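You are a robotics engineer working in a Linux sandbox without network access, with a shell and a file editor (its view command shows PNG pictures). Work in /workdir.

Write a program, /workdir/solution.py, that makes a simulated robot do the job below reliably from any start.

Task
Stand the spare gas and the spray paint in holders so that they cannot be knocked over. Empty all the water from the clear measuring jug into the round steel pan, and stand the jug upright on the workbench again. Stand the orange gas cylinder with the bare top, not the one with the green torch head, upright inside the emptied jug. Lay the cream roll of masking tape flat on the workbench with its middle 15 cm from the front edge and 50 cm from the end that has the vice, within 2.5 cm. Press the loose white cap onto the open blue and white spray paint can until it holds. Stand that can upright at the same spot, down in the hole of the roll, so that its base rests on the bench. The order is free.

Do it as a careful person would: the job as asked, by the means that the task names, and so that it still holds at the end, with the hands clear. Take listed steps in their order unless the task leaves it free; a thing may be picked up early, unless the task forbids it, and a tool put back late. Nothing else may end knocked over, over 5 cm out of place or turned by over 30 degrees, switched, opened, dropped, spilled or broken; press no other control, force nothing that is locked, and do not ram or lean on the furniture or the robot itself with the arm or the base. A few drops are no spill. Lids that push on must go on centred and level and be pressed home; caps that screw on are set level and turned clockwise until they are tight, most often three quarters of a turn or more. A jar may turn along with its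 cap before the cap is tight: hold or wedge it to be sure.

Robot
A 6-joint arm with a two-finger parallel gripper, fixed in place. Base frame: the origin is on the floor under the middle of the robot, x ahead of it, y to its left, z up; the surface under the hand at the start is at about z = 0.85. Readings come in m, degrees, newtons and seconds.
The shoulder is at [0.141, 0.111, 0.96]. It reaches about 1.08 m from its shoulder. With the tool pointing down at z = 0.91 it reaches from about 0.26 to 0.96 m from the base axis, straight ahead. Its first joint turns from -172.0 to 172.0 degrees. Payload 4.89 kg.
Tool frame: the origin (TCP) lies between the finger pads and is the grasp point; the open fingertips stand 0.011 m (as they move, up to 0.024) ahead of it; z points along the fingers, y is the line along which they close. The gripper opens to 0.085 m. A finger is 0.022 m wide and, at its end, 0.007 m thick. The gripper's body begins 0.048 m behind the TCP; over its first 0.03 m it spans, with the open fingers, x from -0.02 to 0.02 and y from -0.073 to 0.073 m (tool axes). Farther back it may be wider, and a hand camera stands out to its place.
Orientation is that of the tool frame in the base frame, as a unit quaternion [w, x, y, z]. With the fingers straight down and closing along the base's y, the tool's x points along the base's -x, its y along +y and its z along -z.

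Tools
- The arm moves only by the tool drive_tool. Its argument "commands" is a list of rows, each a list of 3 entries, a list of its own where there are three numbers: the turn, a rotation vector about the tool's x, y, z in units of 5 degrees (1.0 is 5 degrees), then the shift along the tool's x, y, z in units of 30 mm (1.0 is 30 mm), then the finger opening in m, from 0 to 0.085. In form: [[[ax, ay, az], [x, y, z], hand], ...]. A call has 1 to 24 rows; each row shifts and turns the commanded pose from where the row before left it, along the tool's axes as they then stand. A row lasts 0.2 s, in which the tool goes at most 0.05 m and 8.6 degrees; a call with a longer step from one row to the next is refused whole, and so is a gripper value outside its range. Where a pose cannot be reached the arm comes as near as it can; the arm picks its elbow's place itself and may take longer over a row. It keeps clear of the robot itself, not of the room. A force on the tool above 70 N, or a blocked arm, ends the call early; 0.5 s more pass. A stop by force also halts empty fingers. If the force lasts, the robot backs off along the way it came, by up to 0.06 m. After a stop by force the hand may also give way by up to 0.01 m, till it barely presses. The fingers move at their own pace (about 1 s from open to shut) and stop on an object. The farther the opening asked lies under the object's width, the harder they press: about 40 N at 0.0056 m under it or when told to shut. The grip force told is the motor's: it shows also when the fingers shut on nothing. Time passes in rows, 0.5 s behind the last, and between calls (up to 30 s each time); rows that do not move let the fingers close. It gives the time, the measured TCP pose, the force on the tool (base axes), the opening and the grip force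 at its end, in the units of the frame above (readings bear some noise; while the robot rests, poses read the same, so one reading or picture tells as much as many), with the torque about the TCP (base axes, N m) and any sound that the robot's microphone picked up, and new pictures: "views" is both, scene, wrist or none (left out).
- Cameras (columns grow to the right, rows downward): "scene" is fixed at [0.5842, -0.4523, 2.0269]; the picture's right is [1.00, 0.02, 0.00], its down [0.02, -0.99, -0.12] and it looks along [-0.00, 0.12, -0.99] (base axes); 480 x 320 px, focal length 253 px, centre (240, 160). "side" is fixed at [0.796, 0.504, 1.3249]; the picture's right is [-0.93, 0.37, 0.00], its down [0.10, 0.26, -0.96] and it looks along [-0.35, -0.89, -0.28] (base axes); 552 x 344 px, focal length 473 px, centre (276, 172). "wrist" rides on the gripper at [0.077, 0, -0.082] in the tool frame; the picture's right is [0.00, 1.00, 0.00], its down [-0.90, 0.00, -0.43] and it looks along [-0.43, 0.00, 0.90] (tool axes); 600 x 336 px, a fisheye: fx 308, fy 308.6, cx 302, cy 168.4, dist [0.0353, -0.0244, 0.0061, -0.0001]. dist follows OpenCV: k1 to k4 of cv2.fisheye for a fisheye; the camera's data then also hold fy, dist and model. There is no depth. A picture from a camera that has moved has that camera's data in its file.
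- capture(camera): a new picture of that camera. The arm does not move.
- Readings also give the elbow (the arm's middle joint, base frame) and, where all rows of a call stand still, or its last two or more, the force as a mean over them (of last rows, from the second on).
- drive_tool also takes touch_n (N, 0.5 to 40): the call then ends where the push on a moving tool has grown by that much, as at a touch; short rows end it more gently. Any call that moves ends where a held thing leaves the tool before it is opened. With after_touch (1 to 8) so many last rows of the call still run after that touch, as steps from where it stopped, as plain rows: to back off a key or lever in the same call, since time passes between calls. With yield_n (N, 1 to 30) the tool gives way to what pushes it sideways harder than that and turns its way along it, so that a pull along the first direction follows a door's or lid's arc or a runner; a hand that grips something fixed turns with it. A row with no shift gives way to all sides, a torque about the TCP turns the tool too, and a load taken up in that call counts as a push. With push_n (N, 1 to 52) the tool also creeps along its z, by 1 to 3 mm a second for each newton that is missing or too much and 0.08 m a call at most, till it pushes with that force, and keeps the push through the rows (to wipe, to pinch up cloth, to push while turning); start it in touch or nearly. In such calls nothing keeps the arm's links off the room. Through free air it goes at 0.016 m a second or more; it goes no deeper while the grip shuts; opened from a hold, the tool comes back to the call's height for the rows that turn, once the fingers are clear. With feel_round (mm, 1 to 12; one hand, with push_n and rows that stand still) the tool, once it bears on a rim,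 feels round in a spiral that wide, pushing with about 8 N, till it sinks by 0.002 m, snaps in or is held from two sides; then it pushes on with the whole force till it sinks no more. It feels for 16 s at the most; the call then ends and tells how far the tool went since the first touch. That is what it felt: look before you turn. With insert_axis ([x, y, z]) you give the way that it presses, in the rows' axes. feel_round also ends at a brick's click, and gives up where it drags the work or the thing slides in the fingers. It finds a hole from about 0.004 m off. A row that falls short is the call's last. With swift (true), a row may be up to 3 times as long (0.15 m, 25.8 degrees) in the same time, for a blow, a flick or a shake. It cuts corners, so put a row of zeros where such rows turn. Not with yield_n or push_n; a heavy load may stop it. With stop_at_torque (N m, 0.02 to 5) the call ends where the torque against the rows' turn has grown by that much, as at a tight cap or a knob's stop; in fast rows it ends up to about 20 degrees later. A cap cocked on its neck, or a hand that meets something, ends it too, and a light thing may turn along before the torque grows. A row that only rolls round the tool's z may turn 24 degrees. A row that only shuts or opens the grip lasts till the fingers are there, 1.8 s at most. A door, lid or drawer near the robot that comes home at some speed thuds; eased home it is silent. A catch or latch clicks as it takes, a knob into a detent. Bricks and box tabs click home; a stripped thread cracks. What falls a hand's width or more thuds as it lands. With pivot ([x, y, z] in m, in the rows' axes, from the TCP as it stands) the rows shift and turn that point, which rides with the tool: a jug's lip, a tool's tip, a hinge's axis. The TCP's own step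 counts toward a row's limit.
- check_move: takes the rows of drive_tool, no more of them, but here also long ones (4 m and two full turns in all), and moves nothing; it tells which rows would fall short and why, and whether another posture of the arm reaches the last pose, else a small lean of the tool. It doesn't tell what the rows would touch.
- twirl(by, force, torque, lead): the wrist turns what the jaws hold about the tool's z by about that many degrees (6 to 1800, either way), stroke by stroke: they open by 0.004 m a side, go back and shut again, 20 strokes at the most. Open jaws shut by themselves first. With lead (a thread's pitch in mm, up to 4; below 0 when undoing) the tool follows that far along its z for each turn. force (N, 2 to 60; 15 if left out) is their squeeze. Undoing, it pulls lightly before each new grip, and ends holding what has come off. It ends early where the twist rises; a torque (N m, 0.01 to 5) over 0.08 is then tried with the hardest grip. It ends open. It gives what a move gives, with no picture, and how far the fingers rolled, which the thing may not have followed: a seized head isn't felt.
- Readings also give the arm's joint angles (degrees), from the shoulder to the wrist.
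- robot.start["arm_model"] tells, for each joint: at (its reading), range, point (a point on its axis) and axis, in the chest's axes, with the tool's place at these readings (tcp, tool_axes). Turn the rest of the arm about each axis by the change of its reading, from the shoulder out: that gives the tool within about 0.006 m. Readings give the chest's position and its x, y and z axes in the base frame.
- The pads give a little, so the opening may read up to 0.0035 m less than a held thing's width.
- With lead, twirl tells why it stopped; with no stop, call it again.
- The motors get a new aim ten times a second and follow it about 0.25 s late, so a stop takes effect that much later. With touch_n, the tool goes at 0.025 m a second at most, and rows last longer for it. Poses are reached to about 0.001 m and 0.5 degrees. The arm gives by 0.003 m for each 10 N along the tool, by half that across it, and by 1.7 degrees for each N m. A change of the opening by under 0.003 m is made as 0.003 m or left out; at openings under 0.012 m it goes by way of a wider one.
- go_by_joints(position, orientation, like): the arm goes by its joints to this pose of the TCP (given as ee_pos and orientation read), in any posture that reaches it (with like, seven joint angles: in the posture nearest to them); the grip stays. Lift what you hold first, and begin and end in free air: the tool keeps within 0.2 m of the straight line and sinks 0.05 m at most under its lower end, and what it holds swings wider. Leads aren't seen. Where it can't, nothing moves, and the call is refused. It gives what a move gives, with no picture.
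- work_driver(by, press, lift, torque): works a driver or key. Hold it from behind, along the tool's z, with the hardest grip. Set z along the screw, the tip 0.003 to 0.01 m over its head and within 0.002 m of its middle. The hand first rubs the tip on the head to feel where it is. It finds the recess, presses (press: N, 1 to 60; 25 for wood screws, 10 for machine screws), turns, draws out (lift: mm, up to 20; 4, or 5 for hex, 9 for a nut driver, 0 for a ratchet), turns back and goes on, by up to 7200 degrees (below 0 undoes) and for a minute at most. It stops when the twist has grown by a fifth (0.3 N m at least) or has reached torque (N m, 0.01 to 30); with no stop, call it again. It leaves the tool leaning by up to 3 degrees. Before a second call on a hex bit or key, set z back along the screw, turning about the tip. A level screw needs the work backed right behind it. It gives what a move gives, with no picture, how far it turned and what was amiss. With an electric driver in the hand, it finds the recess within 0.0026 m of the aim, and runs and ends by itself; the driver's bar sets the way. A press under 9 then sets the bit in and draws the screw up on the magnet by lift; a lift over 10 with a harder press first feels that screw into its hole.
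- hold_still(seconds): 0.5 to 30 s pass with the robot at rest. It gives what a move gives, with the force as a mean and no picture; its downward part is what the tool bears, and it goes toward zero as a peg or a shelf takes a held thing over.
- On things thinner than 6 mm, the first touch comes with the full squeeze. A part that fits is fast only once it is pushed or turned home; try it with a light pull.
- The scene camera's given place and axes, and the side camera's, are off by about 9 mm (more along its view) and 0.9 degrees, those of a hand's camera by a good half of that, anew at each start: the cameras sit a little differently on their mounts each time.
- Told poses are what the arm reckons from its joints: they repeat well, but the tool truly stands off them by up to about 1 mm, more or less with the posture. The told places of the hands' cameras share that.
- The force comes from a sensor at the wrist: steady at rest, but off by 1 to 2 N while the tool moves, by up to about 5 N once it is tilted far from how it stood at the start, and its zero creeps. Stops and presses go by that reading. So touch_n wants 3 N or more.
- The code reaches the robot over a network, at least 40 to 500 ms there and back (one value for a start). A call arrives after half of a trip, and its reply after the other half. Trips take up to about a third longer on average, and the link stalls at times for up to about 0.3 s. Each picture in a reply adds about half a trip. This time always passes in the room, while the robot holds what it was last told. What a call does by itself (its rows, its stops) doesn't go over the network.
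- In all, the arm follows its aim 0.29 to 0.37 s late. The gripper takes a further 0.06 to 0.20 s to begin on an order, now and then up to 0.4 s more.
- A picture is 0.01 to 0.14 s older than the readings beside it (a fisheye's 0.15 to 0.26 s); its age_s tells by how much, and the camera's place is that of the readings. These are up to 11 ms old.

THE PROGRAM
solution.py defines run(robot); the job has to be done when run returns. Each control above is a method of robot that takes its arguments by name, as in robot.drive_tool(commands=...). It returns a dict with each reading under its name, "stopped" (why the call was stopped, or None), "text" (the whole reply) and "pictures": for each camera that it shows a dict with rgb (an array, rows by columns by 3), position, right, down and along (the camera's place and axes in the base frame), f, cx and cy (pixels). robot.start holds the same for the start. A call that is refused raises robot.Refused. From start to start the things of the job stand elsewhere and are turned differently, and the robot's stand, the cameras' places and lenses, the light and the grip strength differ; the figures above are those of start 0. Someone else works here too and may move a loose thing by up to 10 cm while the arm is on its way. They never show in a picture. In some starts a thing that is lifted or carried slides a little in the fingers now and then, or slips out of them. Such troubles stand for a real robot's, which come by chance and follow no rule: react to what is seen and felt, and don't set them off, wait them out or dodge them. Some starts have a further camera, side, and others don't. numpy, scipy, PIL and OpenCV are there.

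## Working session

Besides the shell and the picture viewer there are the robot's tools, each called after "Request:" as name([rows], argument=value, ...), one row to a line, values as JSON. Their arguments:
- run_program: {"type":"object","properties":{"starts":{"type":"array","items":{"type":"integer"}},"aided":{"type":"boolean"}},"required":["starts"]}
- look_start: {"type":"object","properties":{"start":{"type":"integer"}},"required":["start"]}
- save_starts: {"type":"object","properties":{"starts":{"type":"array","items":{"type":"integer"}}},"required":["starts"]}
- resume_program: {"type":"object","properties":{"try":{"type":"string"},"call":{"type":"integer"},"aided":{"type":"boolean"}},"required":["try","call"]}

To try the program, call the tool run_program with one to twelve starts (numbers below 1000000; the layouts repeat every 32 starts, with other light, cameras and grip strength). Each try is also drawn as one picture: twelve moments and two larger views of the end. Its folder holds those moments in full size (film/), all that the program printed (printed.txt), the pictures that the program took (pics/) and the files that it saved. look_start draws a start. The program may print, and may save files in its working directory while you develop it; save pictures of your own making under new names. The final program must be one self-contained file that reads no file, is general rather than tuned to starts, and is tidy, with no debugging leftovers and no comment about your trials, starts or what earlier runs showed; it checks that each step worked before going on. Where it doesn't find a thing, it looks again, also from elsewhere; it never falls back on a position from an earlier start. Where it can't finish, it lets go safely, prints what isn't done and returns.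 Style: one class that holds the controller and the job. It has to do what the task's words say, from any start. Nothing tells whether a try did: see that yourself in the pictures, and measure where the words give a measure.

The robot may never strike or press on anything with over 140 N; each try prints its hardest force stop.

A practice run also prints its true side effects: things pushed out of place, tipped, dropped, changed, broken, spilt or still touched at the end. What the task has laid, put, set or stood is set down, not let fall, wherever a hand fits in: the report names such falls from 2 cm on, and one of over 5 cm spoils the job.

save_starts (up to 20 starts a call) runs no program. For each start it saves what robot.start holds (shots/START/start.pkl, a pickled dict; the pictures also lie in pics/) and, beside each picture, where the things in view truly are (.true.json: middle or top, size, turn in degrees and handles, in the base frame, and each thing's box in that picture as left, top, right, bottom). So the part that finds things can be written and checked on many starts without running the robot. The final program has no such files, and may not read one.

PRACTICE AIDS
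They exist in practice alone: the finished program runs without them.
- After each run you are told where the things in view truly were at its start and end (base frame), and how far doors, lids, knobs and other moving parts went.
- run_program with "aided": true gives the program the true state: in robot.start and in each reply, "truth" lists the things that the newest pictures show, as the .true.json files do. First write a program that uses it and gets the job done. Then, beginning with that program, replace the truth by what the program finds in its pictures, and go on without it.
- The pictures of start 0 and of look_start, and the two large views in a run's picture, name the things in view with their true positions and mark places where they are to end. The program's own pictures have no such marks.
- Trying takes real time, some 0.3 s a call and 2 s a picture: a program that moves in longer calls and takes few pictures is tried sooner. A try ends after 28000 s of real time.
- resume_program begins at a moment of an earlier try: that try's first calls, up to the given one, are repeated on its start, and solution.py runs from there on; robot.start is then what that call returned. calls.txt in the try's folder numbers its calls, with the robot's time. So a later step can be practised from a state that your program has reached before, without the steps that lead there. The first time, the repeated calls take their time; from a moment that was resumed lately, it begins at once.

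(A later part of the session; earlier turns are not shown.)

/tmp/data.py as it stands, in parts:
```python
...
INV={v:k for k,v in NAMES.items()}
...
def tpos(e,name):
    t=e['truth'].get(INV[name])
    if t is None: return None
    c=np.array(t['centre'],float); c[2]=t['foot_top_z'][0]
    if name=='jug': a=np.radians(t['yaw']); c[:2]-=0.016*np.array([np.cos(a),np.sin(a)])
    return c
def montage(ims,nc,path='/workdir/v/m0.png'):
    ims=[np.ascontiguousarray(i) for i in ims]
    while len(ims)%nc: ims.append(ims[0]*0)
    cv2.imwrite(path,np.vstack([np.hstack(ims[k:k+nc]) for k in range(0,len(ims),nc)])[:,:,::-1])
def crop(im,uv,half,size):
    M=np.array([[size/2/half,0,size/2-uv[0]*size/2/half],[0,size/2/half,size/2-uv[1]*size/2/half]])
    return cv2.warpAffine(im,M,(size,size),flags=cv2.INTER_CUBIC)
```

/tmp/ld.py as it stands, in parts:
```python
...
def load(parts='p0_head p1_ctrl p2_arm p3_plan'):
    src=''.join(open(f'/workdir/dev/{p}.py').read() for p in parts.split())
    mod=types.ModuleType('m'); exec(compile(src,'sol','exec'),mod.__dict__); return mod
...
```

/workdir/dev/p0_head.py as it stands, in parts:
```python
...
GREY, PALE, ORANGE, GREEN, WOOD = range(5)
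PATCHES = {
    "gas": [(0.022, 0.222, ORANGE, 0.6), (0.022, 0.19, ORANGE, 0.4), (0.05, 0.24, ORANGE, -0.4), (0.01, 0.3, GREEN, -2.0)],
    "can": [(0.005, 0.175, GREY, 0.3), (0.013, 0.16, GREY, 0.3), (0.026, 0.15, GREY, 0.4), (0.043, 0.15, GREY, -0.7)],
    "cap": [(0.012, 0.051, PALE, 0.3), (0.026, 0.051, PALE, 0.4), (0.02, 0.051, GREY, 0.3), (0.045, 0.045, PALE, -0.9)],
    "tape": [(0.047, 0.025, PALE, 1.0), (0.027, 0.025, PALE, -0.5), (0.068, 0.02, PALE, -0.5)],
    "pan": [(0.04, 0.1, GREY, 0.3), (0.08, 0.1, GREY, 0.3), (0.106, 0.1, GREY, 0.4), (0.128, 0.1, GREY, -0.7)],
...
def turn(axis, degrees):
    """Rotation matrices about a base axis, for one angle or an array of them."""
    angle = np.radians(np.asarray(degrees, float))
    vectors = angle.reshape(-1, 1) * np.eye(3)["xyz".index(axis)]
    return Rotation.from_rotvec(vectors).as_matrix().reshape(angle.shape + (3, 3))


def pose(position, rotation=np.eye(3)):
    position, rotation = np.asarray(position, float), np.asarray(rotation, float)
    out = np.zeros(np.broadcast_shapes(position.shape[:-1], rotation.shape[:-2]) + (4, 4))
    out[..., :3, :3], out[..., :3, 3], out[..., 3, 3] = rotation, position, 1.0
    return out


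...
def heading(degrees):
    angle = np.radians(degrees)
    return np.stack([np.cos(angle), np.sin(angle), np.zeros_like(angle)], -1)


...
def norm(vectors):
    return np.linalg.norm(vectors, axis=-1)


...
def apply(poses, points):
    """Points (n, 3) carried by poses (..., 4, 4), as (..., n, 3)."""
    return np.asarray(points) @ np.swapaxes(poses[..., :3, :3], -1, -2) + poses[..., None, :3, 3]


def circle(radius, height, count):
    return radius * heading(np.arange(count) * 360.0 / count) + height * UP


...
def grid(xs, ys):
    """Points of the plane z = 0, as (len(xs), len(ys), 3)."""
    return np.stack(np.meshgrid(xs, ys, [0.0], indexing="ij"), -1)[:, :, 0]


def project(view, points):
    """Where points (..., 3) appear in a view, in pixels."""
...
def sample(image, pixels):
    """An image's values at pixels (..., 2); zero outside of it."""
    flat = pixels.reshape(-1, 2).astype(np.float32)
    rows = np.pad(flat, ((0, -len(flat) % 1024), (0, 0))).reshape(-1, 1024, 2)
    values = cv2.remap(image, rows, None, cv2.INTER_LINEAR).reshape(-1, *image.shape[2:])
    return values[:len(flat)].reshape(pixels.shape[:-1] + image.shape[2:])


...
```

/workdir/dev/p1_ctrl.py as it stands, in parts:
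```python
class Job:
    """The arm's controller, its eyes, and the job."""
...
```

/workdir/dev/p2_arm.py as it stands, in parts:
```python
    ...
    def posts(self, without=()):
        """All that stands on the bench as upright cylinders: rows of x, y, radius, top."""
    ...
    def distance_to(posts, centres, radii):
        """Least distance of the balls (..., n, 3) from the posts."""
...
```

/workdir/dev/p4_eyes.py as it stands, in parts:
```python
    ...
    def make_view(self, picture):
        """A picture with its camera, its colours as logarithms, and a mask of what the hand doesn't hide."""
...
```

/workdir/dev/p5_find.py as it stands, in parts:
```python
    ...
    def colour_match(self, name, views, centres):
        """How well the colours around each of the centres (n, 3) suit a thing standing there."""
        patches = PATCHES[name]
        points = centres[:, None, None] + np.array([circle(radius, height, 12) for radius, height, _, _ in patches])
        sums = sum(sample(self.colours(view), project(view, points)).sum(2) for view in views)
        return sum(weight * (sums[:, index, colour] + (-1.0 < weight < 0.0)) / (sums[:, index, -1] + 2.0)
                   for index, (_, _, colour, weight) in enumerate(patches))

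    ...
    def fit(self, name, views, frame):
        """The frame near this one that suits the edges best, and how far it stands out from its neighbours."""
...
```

```bash
cat /tmp/logmont.py; cat /tmp/data.py; cat /tmp/ld.py; cat /tmp/v2.py; nproc; free -g | head -2
```

```text
import pickle,sys,numpy as np,cv2
L=pickle.load(open(sys.argv[1],'rb')); nc=int(sys.argv[2]); sc=float(sys.argv[3])
ids=list(map(int,sys.argv[4].split(','))) if len(sys.argv)>4 else range(len(L))
ims=[]
for i in ids:
    im=np.ascontiguousarray(L[i]['pic']['rgb'][:,:,::-1]); im=cv2.resize(im,(int(600*sc),int(600*sc*im.shape[0]/im.shape[1])),interpolation=cv2.INTER_CUBIC)
    c=np.zeros((int(400*sc) if any(L[k]['cam']!='wrist' for k in ids) else int(336*sc),int(600*sc),3),np.uint8); c[:im.shape[0]]=im[:c.shape[0]]
    cv2.putText(c,f"{i} {L[i]['tag']}",(5,20),0,0.6,(0,255,255),2); ims.append(c)
while len(ims)%nc: ims.append(ims[0]*0)
cv2.imwrite('/workdir/v/m0.png',np.vstack([np.hstack(ims[k:k+nc]) for k in range(0,len(ims),nc)]))
import pickle,glob,numpy as np,cv2,sys,re
sys.path.insert(0,'/workdir/dev')
NAMES = {'gas cylinder':'gas','masking tape':'tape','quench pan':'pan','spray can':'can','lid':'cap','measuring jug':'jug'}
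INV={v:k for k,v in NAMES.items()}
def logs(pat):
    out=[]
    for p in pat.split(','):
        for d in sorted(glob.glob('/workdir/runs/'+p+'*/log.pkl')): out.append((d.split('/')[-2],pickle.load(open(d,'rb'))))
    return out
def tpos(e,name):
    t=e['truth'].get(INV[name])
    if t is None: return None
    c=np.array(t['centre'],float); c[2]=t['foot_top_z'][0]
    if name=='jug': a=np.radians(t['yaw']); c[:2]-=0.016*np.array([np.cos(a),np.sin(a)])
    return c
def montage(ims,nc,path='/workdir/v/m0.png'):
    ims=[np.ascontiguousarray(i) for i in ims]
    while len(ims)%nc: ims.append(ims[0]*0)
    cv2.imwrite(path,np.vstack([np.hstack(ims[k:k+nc]) for k in range(0,len(ims),nc)])[:,:,::-1])
def crop(im,uv,half,size):
    M=np.array([[size/2/half,0,size/2-uv[0]*size/2/half],[0,size/2/half,size/2-uv[1]*size/2/half]])
    return cv2.warpAffine(im,M,(size,size),flags=cv2.INTER_CUBIC)
exec(open('/tmp/data.py').read())
import types
np.set_printoptions(precision=3,suppress=True,linewidth=200)
def load(parts='p0_head p1_ctrl p2_arm p3_plan'):
    src=''.join(open(f'/workdir/dev/{p}.py').read() for p in parts.split())
    mod=types.ModuleType('m'); exec(compile(src,'sol','exec'),mod.__dict__); return mod
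def bare(mod,i):
    s=pickle.load(open(f'/workdir/shots/{i%32}/start.pkl','rb'))
    J=mod.Job.__new__(mod.Job); J.robot=types.SimpleNamespace(start=s); J.state=s; J.arm=J.read_arm_model(); J.held=None; J.things={}; J.clutter=np.zeros((0,4)); return J
exec(open('/tmp/ld.py').read())
import time
from scipy.spatial.transform import Rotation
m=load('p0_head p1_ctrl p2_arm p3_plan p4_eyes')
def bench_of(e):
    b=e['truth']['workbench top']; u=m.heading(b['yaw']+180.); v=m.heading(b['yaw']+90.)
    B=np.eye(4); B[:3,0]=u;B[:3,1]=v;B[:3,3]=np.array(b['top'])-0.9*u-0.4*v; return B
def mk(J,e):
    q=Rotation.from_matrix(e['T'][:3,:3]).as_quat()
    J.state=dict(ee_pos=e['T'][:3,3],orientation=[q[3],*q[:3]],opening=e['opening']); J.held=e['held']
    if J.held:
        J.grip=np.linalg.inv(m.pose(tpos(e,J.held)))@e['T']
    v=J.make_view(e['pic']); v.rgb=e['pic']['rgb']; J.held=None; return v
def setup(n,L,cal=True):
    J=bare(m,int(n.split('start')[1])); J.mount=np.eye(4); J.bench=bench_of(L[0]); J.true_bench=J.bench.copy()
    J.bench[:3,3]+=J.bench[:3,0]*((J.arm.base-J.bench[:3,3])@J.bench[:3,0])
    return J
m=load('p0_head p1_ctrl p2_arm p3_plan p4_eyes p5_find')
M=pickle.load(open('/tmp/mounts.pkl','rb'))
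def tframe(e,name):
    t=e['truth'][INV[name]]; return m.pose(tpos(e,name),m.turn('z',t['yaw']+180 if name=='jug' else 0))
def ready(n,L):
    J=setup(n,L); J.mount=M[n]
    V=[mk(J,e) for e in L if e['tag']=='survey']
    P=m.apply(J.bench,m.grid(np.arange(-.4,.8,.011),np.arange(.03,.73,.011)).reshape(-1,3))
    J.wood={}
    for oh in (True,False):
        J.wood[oh]=np.median(np.concatenate([m.sample(v.tone,m.project(v,P))[m.sample(v.seen,m.project(v,P))>.99] for v in V if v.on_hand==oh]),0)
    return J,[v for v in V if v.on_hand],[v for v in V if not v.on_hand]
2
               total        used        free      shared  buff/cache   available
Mem:               3           0           3           0           0           3
```

```bash
cd /workdir && python3 /tmp/logmont.py runs/013_start2/log.pkl 3 0.7 2,3,4,5,6,7 && cp v/m0.png v/m1.png && python3 /tmp/logmont.py runs/013_start3/log.pkl 3 0.7 2,3,4,5,6,7 && python3 -c "
import cv2,numpy as np
cv2.imwrite('/workdir/v/m0.png',np.vstack([cv2.imread('/workdir/v/m1.png'),cv2.imread('/workdir/v/m0.png')]))"; grep -n "" runs/013_start5/out.txt | sed -n 28,42p | cut -c1-160; grep -n "left the tool" -B3 -A2 runs/013_start5/calls.txt | cut -c1-200
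```

```text
28:   [27] 300.0 stays/approach/take can [0.508, -0.4662, 0.85] e0.97 c0.37 err 1.0
29:   [28] 317.1 stays/stand_can tape [0.355, -0.4932, 0.85] e1.63 c0.36 err 1.3
30:      feel can short 0.0125 [0.4, -0.5, -2.4]
31:   [29] 326.9 stays/stand_can can [0.3539, -0.4932, 0.85] e1.04 c0.39 err 1.2
32:   [30] 330.4 locate/press_cap cap [0.2125, -0.5229, 0.85] e1.76 c0.72 err 0.6
33:   [31] 334.4 stays/approach/take cap [0.2125, -0.5233, 0.85] e1.55 c0.79 err 0.6
34:   [32] 337.0 stays/approach/take cap [0.2121, -0.5237, 0.85] e1.50 c0.58 err 0.8
35:       350.9 ['heard: thud'] [-0.4, 0.2, -0.3]
36:Trouble: the cap slipped out of the fingers
37:       353.0 ['heard: thud'] [-0.1, -0.1, -0.2]
38:   [33] 359.1 locate/recover cap NOT FOUND
39:   [39] 387.6 look_round/locate cap NOT FOUND
40:   [45] 411.9 look_round/locate cap NOT FOUND
41:   [51] 434.5 look_round/locate cap NOT FOUND
42:Trouble: can't find the cap standing on the bench
```

View /workdir/v/m0.png

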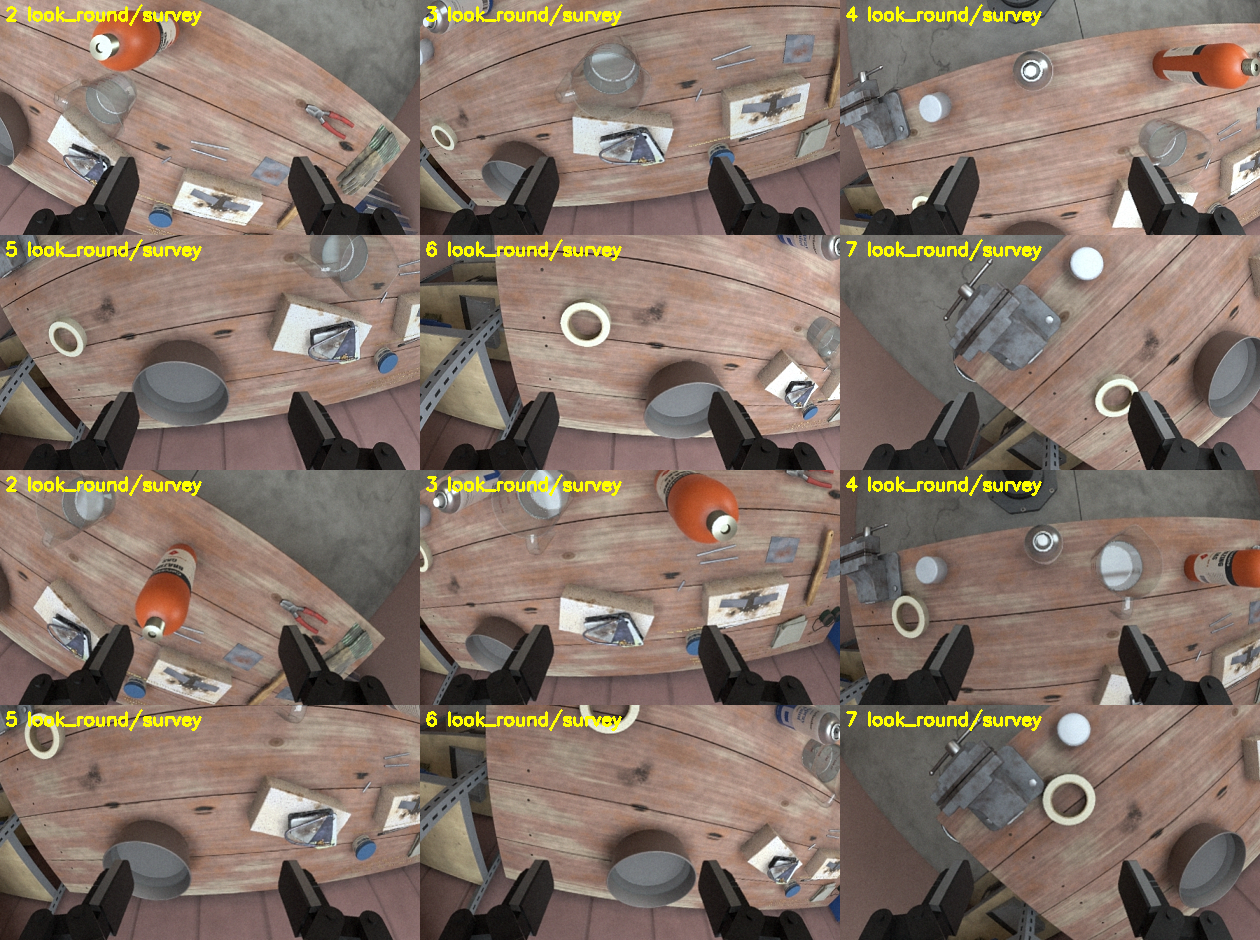

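```bash
cd /workdir && head -5 runs/013_start5/calls.txt | cut -c1-250; awk '$0 ~ / 3[3-5][0-9]\.[0-9]/' runs/013_start5/calls.txt | cut -c1-220 | head -20
```

```text
1 0.1 s capture
2 0.2 s capture
3 4.1 s drive_tool
4 4.2 s capture
5 7.4 s drive_tool
130 330.4 s drive_tool
131 330.5 s capture
132 334.4 s drive_tool
133 334.4 s capture
134 337.0 s drive_tool
135 337.0 s capture
136 338.6 s drive_tool
137 342.3 s drive_tool
138 343.5 s hold_still
139 345.6 s drive_tool
140 348.0 s drive_tool
141 350.9 s drive_tool
142 353.0 s drive_tool
143 355.7 s drive_tool
144 359.1 s drive_tool
145 359.1 s capture
```

```bash
cat > /tmp/h.py <<'EOF'
exec(open('/tmp/ld.py').read())
import time
from scipy.spatial.transform import Rotation
m=load('p0_head p1_ctrl p2_arm p3_plan p4_eyes p5_find p6_job')
def runs(pat):
    for p in pat.split(','):
        for d in sorted(glob.glob('/workdir/runs/'+p+'*/log.pkl')): yield d.split('/')[-2],pickle.load(open(d,'rb'))
def job(n,e):
    s=pickle.load(open(f"/workdir/shots/{int(n.split('start')[1])%32}/start.pkl",'rb'))
    J=m.Job(types.SimpleNamespace(start=s)); 
    for k in 'mount wood front bench clutter'.split(): setattr(J,k,e[k])
    J.things=dict(e['things']); J.emptied=e['emptied']; return J
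def view(J,e):
    q=Rotation.from_matrix(e['T'][:3,:3]).as_quat()
    J.state=dict(ee_pos=e['T'][:3,3],orientation=[q[3],*q[:3]],opening=e['opening']); J.held=e['held']; J.grip=e['grip']; J.aimed=e['T']
    v=J.make_view(e['pic']); v.rgb=e['pic']['rgb']; return v
def tframe(e,name):
    t=e['truth'][INV[name]]; return m.pose(tpos(e,name),m.turn('z',t['yaw']+180 if name=='jug' else 0))
def surveyed(n,L):
    J=job(n,L[8]); V=[view(J,e) for e in L[2:8]]; return J,V
EOF
cat > /tmp/a1.py <<'EOF'
exec(open('/tmp/h.py').read())
for n,L in runs(sys.argv[1]):
    J,V=surveyed(n,L)
    cs=m.apply(J.front,m.grid(np.arange(-1,1,.01),np.arange(.03,.78,.01)).reshape(-1,3)); cs=cs[m.norm(cs[:,:2]-J.arm.base[:2])<1.2]
    for name in ('can','jug'):
        T=tframe(L[7],name); col=J.colour_match(name,V,cs)
        f,e=J.fit(name,V,T); c=J.colour_match(name,V,f[None,:3,3])[0]
        tops=[]
        for _ in range(8):
            i=np.argmax(col); tops.append((round(float(col[i]),2),int(1000*m.norm(cs[i]-T[:3,3])))); col[m.norm(cs-cs[i])<.022]=-9
        print(n,name,f'e{e:.2f} c{c:.2f}',tops)
EOF
python3 /tmp/a1.py 013
```

```text
013_start0 can e0.85 c0.63 [(0.63, 5), (0.61, 206), (0.61, 955), (0.57, 660), (0.56, 594), (0.56, 638), (0.54, 519), (0.54, 250)]
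013_start0 jug e0.51 c0.56 [(0.76, 553), (0.65, 14), (0.65, 619), (0.63, 543), (0.61, 699), (0.61, 534), (0.59, 517), (0.59, 14)]
013_start1 can e0.71 c0.62 [(0.67, 200), (0.62, 828), (0.59, 5), (0.56, 745), (0.56, 688), (0.54, 710), (0.53, 271), (0.53, 160)]
013_start1 jug e0.52 c0.61 [(0.76, 634), (0.68, 10), (0.68, 653), (0.62, 674), (0.62, 570), (0.62, 584), (0.59, 623), (0.58, 650)]
013_start2 can e0.62 c0.53 [(0.68, 173), (0.59, 806), (0.58, 608), (0.56, 778), (0.54, 750), (0.54, 772), (0.54, 830), (0.53, 794)]
013_start2 jug e0.34 c0.35 [(0.7, 428), (0.66, 443), (0.61, 550), (0.57, 691), (0.57, 452), (0.55, 766), (0.53, 16), (0.53, 500)]
013_start3 can e0.63 c0.47 [(0.65, 794), (0.63, 206), (0.56, 764), (0.54, 773), (0.54, 632), (0.52, 849), (0.51, 809), (0.5, 831)]
013_start3 jug e0.42 c0.49 [(0.65, 560), (0.62, 594), (0.6, 563), (0.59, 585), (0.58, 436), (0.56, 428), (0.55, 17), (0.55, 592)]
013_start4 can e0.78 c0.54 [(0.59, 796), (0.56, 748), (0.56, 828), (0.55, 797), (0.55, 775), (0.54, 608), (0.53, 15), (0.52, 275)]
013_start4 jug e0.45 c0.49 [(0.76, 555), (0.66, 15), (0.63, 558), (0.63, 598), (0.61, 679), (0.59, 532), (0.57, 37), (0.57, 960)]
013_start5 can e0.66 c0.59 [(0.63, 623), (0.59, 844), (0.58, 4), (0.55, 314), (0.54, 722), (0.52, 881), (0.51, 822), (0.49, 641)]
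013_start5 jug e0.51 c0.56 [(0.75, 618), (0.68, 620), (0.66, 596), (0.6, 602), (0.59, 443), (0.58, 554), (0.58, 8), (0.58, 452)]
```

```bash
cat > /tmp/a2.py <<'EOF'
exec(open('/tmp/h.py').read())
ims=[]
for n,L in runs('013'):
    J,V=surveyed(n,L); T=tframe(L[7],'can'); row=[]
    for v in V+[view(J,e) for e in L if e['tag'].startswith('locate/stand_can')][:1]:
        p=m.project(v,T[:3,3]+[0,0,.1])
        if 0<p[0]<600 and 0<p[1]<336: row.append(crop(v.rgb,p,70,200))
    row=(row+[row[0]*0]*5)[:5]; ims+=row
montage(ims,10)
EOF
python3 /tmp/a2.py
```

```text
(no output)
```

View /workdir/v/m0.png

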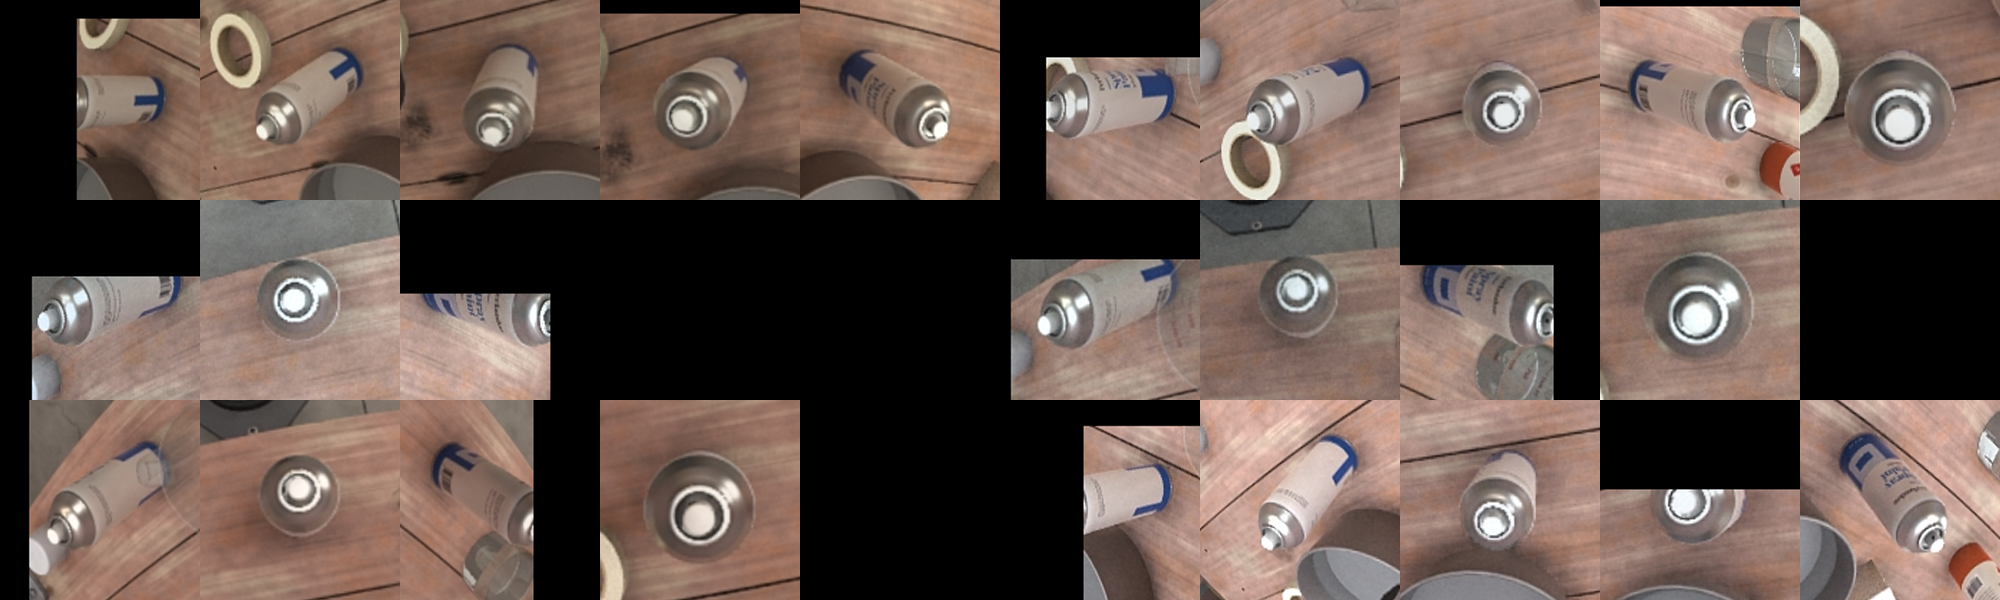

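```bash
cat >> /tmp/h.py <<'EOF'
MO=pickle.load(open('/tmp/mounts.pkl','rb'))
def old_surveyed(n,L):
    e=L[0]; b=e['truth']['workbench top']; u=m.heading(b['yaw']+180.); v=m.heading(b['yaw']+90.)
    B=np.eye(4); B[:3,0]=u;B[:3,1]=v;B[:3,3]=np.array(b['top'])-0.9*u-0.4*v
    d=dict(mount=MO[n],wood={},front=None,bench=B,clutter=np.zeros((0,4)),things={},emptied=False)
    J=job(n,d); F=B.copy(); F[:3,0]=np.cross(F[:3,1],[0,0,1]); F[:3,3]+=F[:3,0]*((J.arm.base-F[:3,3])@F[:3,0]); J.front=F
    E=[e for e in L if e['tag']=='survey']
    V=[view(J,dict(e,grip=None)) for e in E]
    P=m.apply(J.front,m.grid(np.arange(-.4,.6,.011),np.arange(.05,.7,.011)).reshape(-1,3))
    for oh in (True,False):
        J.wood[oh]=np.median(np.concatenate([m.sample(v.tone,m.project(v,P))[m.sample(v.seen,m.project(v,P))>.99] for v in V if v.on_hand==oh]),0)
    return J,[v for v in V if v.on_hand],E[-1]
def surveys(pat):
    for n,L in runs(pat):
        if n[:3]<='011': J,V,e=old_surveyed(n,L)
        else: J,V=surveyed(n,L); e=L[7]
        yield n,J,V,e,L
def centres(J):
    cs=m.apply(J.front,m.grid(np.arange(-1,1,.01),np.arange(.03,.78,.01)).reshape(-1,3)); return cs[m.norm(cs[:,:2]-J.arm.base[:2])<1.2]
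EOF
cat > /tmp/a3.py <<'EOF'
exec(open('/tmp/h.py').read())
G,P=m.GREY,m.PALE
var={'can':[m.PATCHES['can'],
 [(0.004,0.179,P,0.5),(0.013,0.165,G,0.3),(0.026,0.15,G,0.3),(0.026,0.15,P,-0.4),(0.043,0.15,G,-0.4)],
 [(0.004,0.179,P,0.5),(0.013,0.165,G,0.2),(0.026,0.15,G,0.3),(0.026,0.15,P,-0.3),(0.043,0.15,P,-0.5),(0.043,0.15,G,-0.3)],
 [(0.005,0.175,P,0.7),(0.026,0.15,G,0.3),(0.028,0.15,P,-0.5),(0.043,0.15,P,-0.3),(0.043,0.15,G,-0.3)]],
 'jug':[m.PATCHES['jug'],
 [(0.02,0.02,G,0.4),(0.04,0.02,G,0.6),(0.075,0.02,G,-0.8),(0.05,0.14,P,-0.4)],
 [(0.02,0.01,G,0.4),(0.04,0.01,G,0.6),(0.065,0.01,G,-0.5),(0.075,0.145,G,-0.5)],
 [(0.02,0.01,G,0.4),(0.04,0.01,G,0.6),(0.065,0.0,m.WOOD,0.3),(0.08,0.145,m.WOOD,0.3)]]}
res={}
for n,J,V,e,L in surveys('011,013'):
    cs=centres(J)
    for name in var:
        T=tframe(e,name)
        for k,p in enumerate(var[name]):
            m.PATCHES[name]=p; col=J.colour_match(name,V,cs)
            for r in range(60):
                i=np.argmax(col)
                if m.norm(cs[i]-T[:3,3])<.018: break
                col[m.norm(cs-cs[i])<.022]=-9
            res.setdefault((name,k),[]).append(r)
for k,v in res.items(): print(k,v)
EOF
time python3 /tmp/a3.py
```

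```text
('can', 0) [31, 1, 2, 2, 59, 1, 59, 1, 1, 2, 2, 0, 0, 2, 8, 14, 6, 2]
('can', 1) [2, 0, 0, 0, 3, 0, 59, 0, 0, 0, 0, 1, 0, 0, 0, 1, 0, 0]
('can', 2) [1, 0, 1, 1, 30, 0, 59, 1, 0, 1, 0, 1, 0, 1, 1, 1, 0, 0]
('can', 3) [1, 1, 1, 0, 23, 1, 59, 0, 1, 0, 0, 1, 0, 2, 1, 2, 0, 0]
('jug', 0) [1, 1, 1, 1, 1, 6, 1, 0, 3, 22, 1, 0, 1, 1, 6, 6, 1, 6]
('jug', 1) [1, 1, 2, 59, 4, 8, 2, 0, 3, 16, 3, 1, 5, 19, 10, 8, 2, 9]
('jug', 2) [1, 1, 3, 51, 1, 2, 5, 0, 4, 59, 2, 18, 4, 27, 59, 21, 5, 26]
('jug', 3) [0, 0, 2, 15, 1, 21, 8, 0, 19, 59, 1, 18, 7, 24, 33, 13, 1, 16]
real	0m45.689s
user	0m44.616s
sys	0m3.138s
```

```bash
cd /workdir && python3 - <<'EOF'
p='dev/p0_head.py'; s=open(p).read()
s=s.replace('''    "can": [(0.005, 0.175, GREY, 0.3), (0.013, 0.16, GREY, 0.3), (0.026, 0.15, GREY, 0.4), (0.043, 0.15, GREY, -0.7)],''',
'''    "can": [(0.004, 0.179, PALE, 0.5), (0.013, 0.165, GREY, 0.3), (0.026, 0.15, GREY, 0.3),
            (0.026, 0.15, PALE, -0.4), (0.043, 0.15, GREY, -0.4)],''')
open(p,'w').write(s)
EOF
cat > /tmp/a4.py <<'EOF'
exec(open('/tmp/h.py').read())
for n,J,V,e,L in surveys(sys.argv[1]):
    cs=centres(J); J.things={k:tframe(e,k) for k in ('pan','gas','tape','cap') if INV[k] in e['truth']}
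    s=n
    for name in ('can','jug'):
        T=tframe(e,name); col=J.colour_match(name,V,cs); col[J.distance_to(J.posts(),cs[:,None],0.)<-.02]=-9; out=[]; t0=time.time()
        for r in range(24):
            i=np.argmax(col); col[m.norm(cs-cs[i])<.022]=-9
            f,ed=J.fit(name,V,m.pose(cs[i])); c=J.colour_match(name,V,f[None,:3,3])[0]
            out.append((m.norm(f[:3,3]-T[:3,3])<.008,ed,c,r,m.norm(f[:3,3]-T[:3,3])))
        tr=[o for o in out if o[0]]; fa=[o for o in out if o[4]>.03]
        b=max(tr,key=lambda o:o[1]+o[2]) if tr else (0,0,0,-1); w=max(fa,key=lambda o:o[1]+o[2]); w2=max(fa,key=lambda o:o[1])
        s+=f" | {name} e{b[1]:.2f} c{b[2]:.2f} r{b[3]:2d} false e{w[1]:.2f} c{w[2]:.2f}, e{w2[1]:.2f} c{w2[2]:.2f} {time.time()-t0:.1f}s"
        J.things[name]=T
    print(s)
EOF
time python3 /tmp/a4.py 011,013
```

```text
011_start10 | can e0.66 c0.52 r 2 false e0.25 c0.59, e0.36 c0.12 2.9s | jug e0.48 c0.71 r 2 false e0.15 c0.70, e0.23 c0.33 17.7s
011_start11 | can e0.64 c0.74 r 0 false e0.35 c0.59, e0.46 c-0.13 2.8s | jug e0.41 c0.63 r 1 false e0.12 c0.65, e0.23 c0.41 16.9s
011_start12 | can e0.73 c0.72 r11 false e0.34 c0.63, e0.36 c0.38 3.2s | jug e0.51 c0.67 r19 false e0.22 c0.57, e0.27 c0.49 16.4s
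011_start13 | can e0.72 c0.72 r 0 false e0.24 c0.65, e0.34 c0.21 2.7s | jug e0.49 c0.54 r 6 false e0.21 c0.47, e0.21 c0.47 15.8s
011_start14 | can e0.84 c0.52 r 3 false e0.28 c0.49, e0.45 c-0.07 2.7s | jug e0.46 c0.68 r 2 false e0.25 c0.56, e0.25 c0.48 16.6s
011_start15 | can e0.80 c0.75 r 0 false e0.28 c0.63, e0.28 c0.28 2.9s | jug e0.52 c0.68 r 6 false e0.18 c0.55, e0.25 c0.39 15.8s
011_start16 | can e0.70 c0.48 r 4 false e0.37 c0.57, e0.44 c-0.01 2.6s | jug e0.50 c0.59 r 3 false e0.11 c0.71, e0.20 c0.39 15.4s
011_start17 | can e0.79 c0.71 r 0 false e0.51 c0.61, e0.51 c0.61 3.0s | jug e0.46 c0.68 r 0 false e0.33 c0.49, e0.33 c0.49 16.1s
011_start18 | can e0.73 c0.75 r 0 false e0.19 c0.64, e0.26 c0.29 2.7s | jug e0.56 c0.54 r 3 false e0.10 c0.68, e0.25 c0.38 15.4s
011_start19 | can e0.61 c0.70 r 0 false e0.31 c0.63, e0.34 c0.25 2.6s | jug e0.44 c0.44 r21 false e0.16 c0.62, e0.22 c0.41 15.8s
011_start8 | can e0.77 c0.78 r 0 false e0.24 c0.57, e0.63 c-0.22 2.7s | jug e0.48 c0.69 r 3 false e0.16 c0.75, e0.27 c0.45 16.4s
011_start9 | can e0.81 c0.77 r 1 false e0.21 c0.64, e0.28 c-0.02 2.7s | jug e0.50 c0.57 r 4 false e0.13 c0.68, e0.23 c0.50 16.4s
013_start0 | can e0.85 c0.76 r 0 false e0.27 c0.62, e0.40 c0.17 2.8s | jug e0.51 c0.56 r 6 false e0.04 c0.74, e0.20 c0.24 16.6s
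013_start1 | can e0.70 c0.75 r 0 false e0.36 c0.61, e0.42 c0.35 3.0s | jug e0.53 c0.61 r 9 false e0.07 c0.71, e0.17 c0.51 16.6s
013_start2 | can e0.61 c0.72 r 0 false e0.26 c0.64, e0.42 c0.10 2.9s | jug e0.34 c0.34 r 4 false e0.10 c0.67, e0.33 c0.38 16.2s
013_start3 | can e0.63 c0.68 r 1 false e0.20 c0.68, e0.47 c0.30 2.7s | jug e0.42 c0.49 r 2 false e0.14 c0.70, e0.29 c0.36 16.3s
013_start4 | can e0.78 c0.71 r 0 false e0.18 c0.46, e0.40 c0.17 2.6s | jug e0.45 c0.49 r 1 false e0.09 c0.69, e0.26 c0.31 16.2s
013_start5 | can e0.66 c0.76 r 0 false e0.65 c0.40, e0.65 c0.40 2.9s | jug e0.51 c0.55 r 9 false e0.11 c0.66, e0.24 c0.29 17.3s
real	5m55.140s
user	6m4.654s
sys	0m13.300s
```

```bash
cat > /tmp/a5.py <<'EOF'
exec(open('/tmp/h.py').read())
ims=[]
for n,L in runs(sys.argv[1]):
    J=job(n,L[9]); s=n
    for i,e in enumerate(L[:24]):
        if e['cam']!='scene': continue
        v=view(J,e); J.held=None; T=tframe(L[7],'pan')
        cs=T[:3,3]+m.grid(*[np.arange(-.132,.133,.006)]*2).reshape(-1,3); col=J.colour_match('pan',[v],cs); k=np.argmax(col)
        f,ed=J.fit('pan',[v],m.pose(cs[k])); c=J.colour_match('pan',[v],f[None,:3,3])[0]
        vis=m.sample(v.seen,m.project(v,m.apply(f,m.circle(.115,.1,36)))).mean()
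        s+=f" | {i} e{ed:.2f} c{c:.2f} {np.round(1000*(f[:2,3]-T[:2,3])).astype(int)} vis{vis:.1f}"
        if len(ims)<20: ims.append(crop((v.rgb*(0.6+0.4*v.seen[...,None])).astype(np.uint8),m.project(v,T[:3,3]+[0,0,.1]),60,160))
    print(s)
montage(ims,10)
EOF
python3 /tmp/a5.py 013
```

```text
013_start0 | 0 e0.26 c0.79 [-7  6] vis1.0 | 11 e0.28 c0.78 [-6  6] vis1.0
013_start1 | 0 e0.69 c0.81 [ 13 -11] vis1.0 | 11 e0.70 c0.81 [ 13 -11] vis1.0 | 14 e0.51 c0.69 [ 14 -12] vis0.7
013_start2 | 0 e0.54 c0.81 [-13 -21] vis1.0 | 19 e0.54 c0.81 [-13 -21] vis1.0 | 20 e0.44 c0.74 [-12 -15] vis1.0
013_start3 | 0 e0.61 c0.80 [0 4] vis1.0 | 11 e0.61 c0.80 [0 4] vis1.0 | 12 e0.55 c0.72 [0 3] vis1.0 | 13 e0.56 c0.79 [0 3] vis1.0 | 14 e0.57 c0.79 [0 3] vis1.0 | 15 e0.57 c0.79 [0 3] vis1.0 | 21 e0.58 c0.81 [0 4] vis1.0 | 22 e0.57 c0.79 [0 3] vis1.0 | 23 e0.56 c0.79 [0 3] vis1.0
013_start4 | 0 e0.35 c0.80 [14 -3] vis1.0 | 11 e0.36 c0.80 [14 -3] vis1.0
013_start5 | 0 e0.71 c0.80 [21  2] vis1.0 | 11 e0.73 c0.80 [21  2] vis1.0 | 14 e0.60 c0.66 [23  4] vis0.9
```

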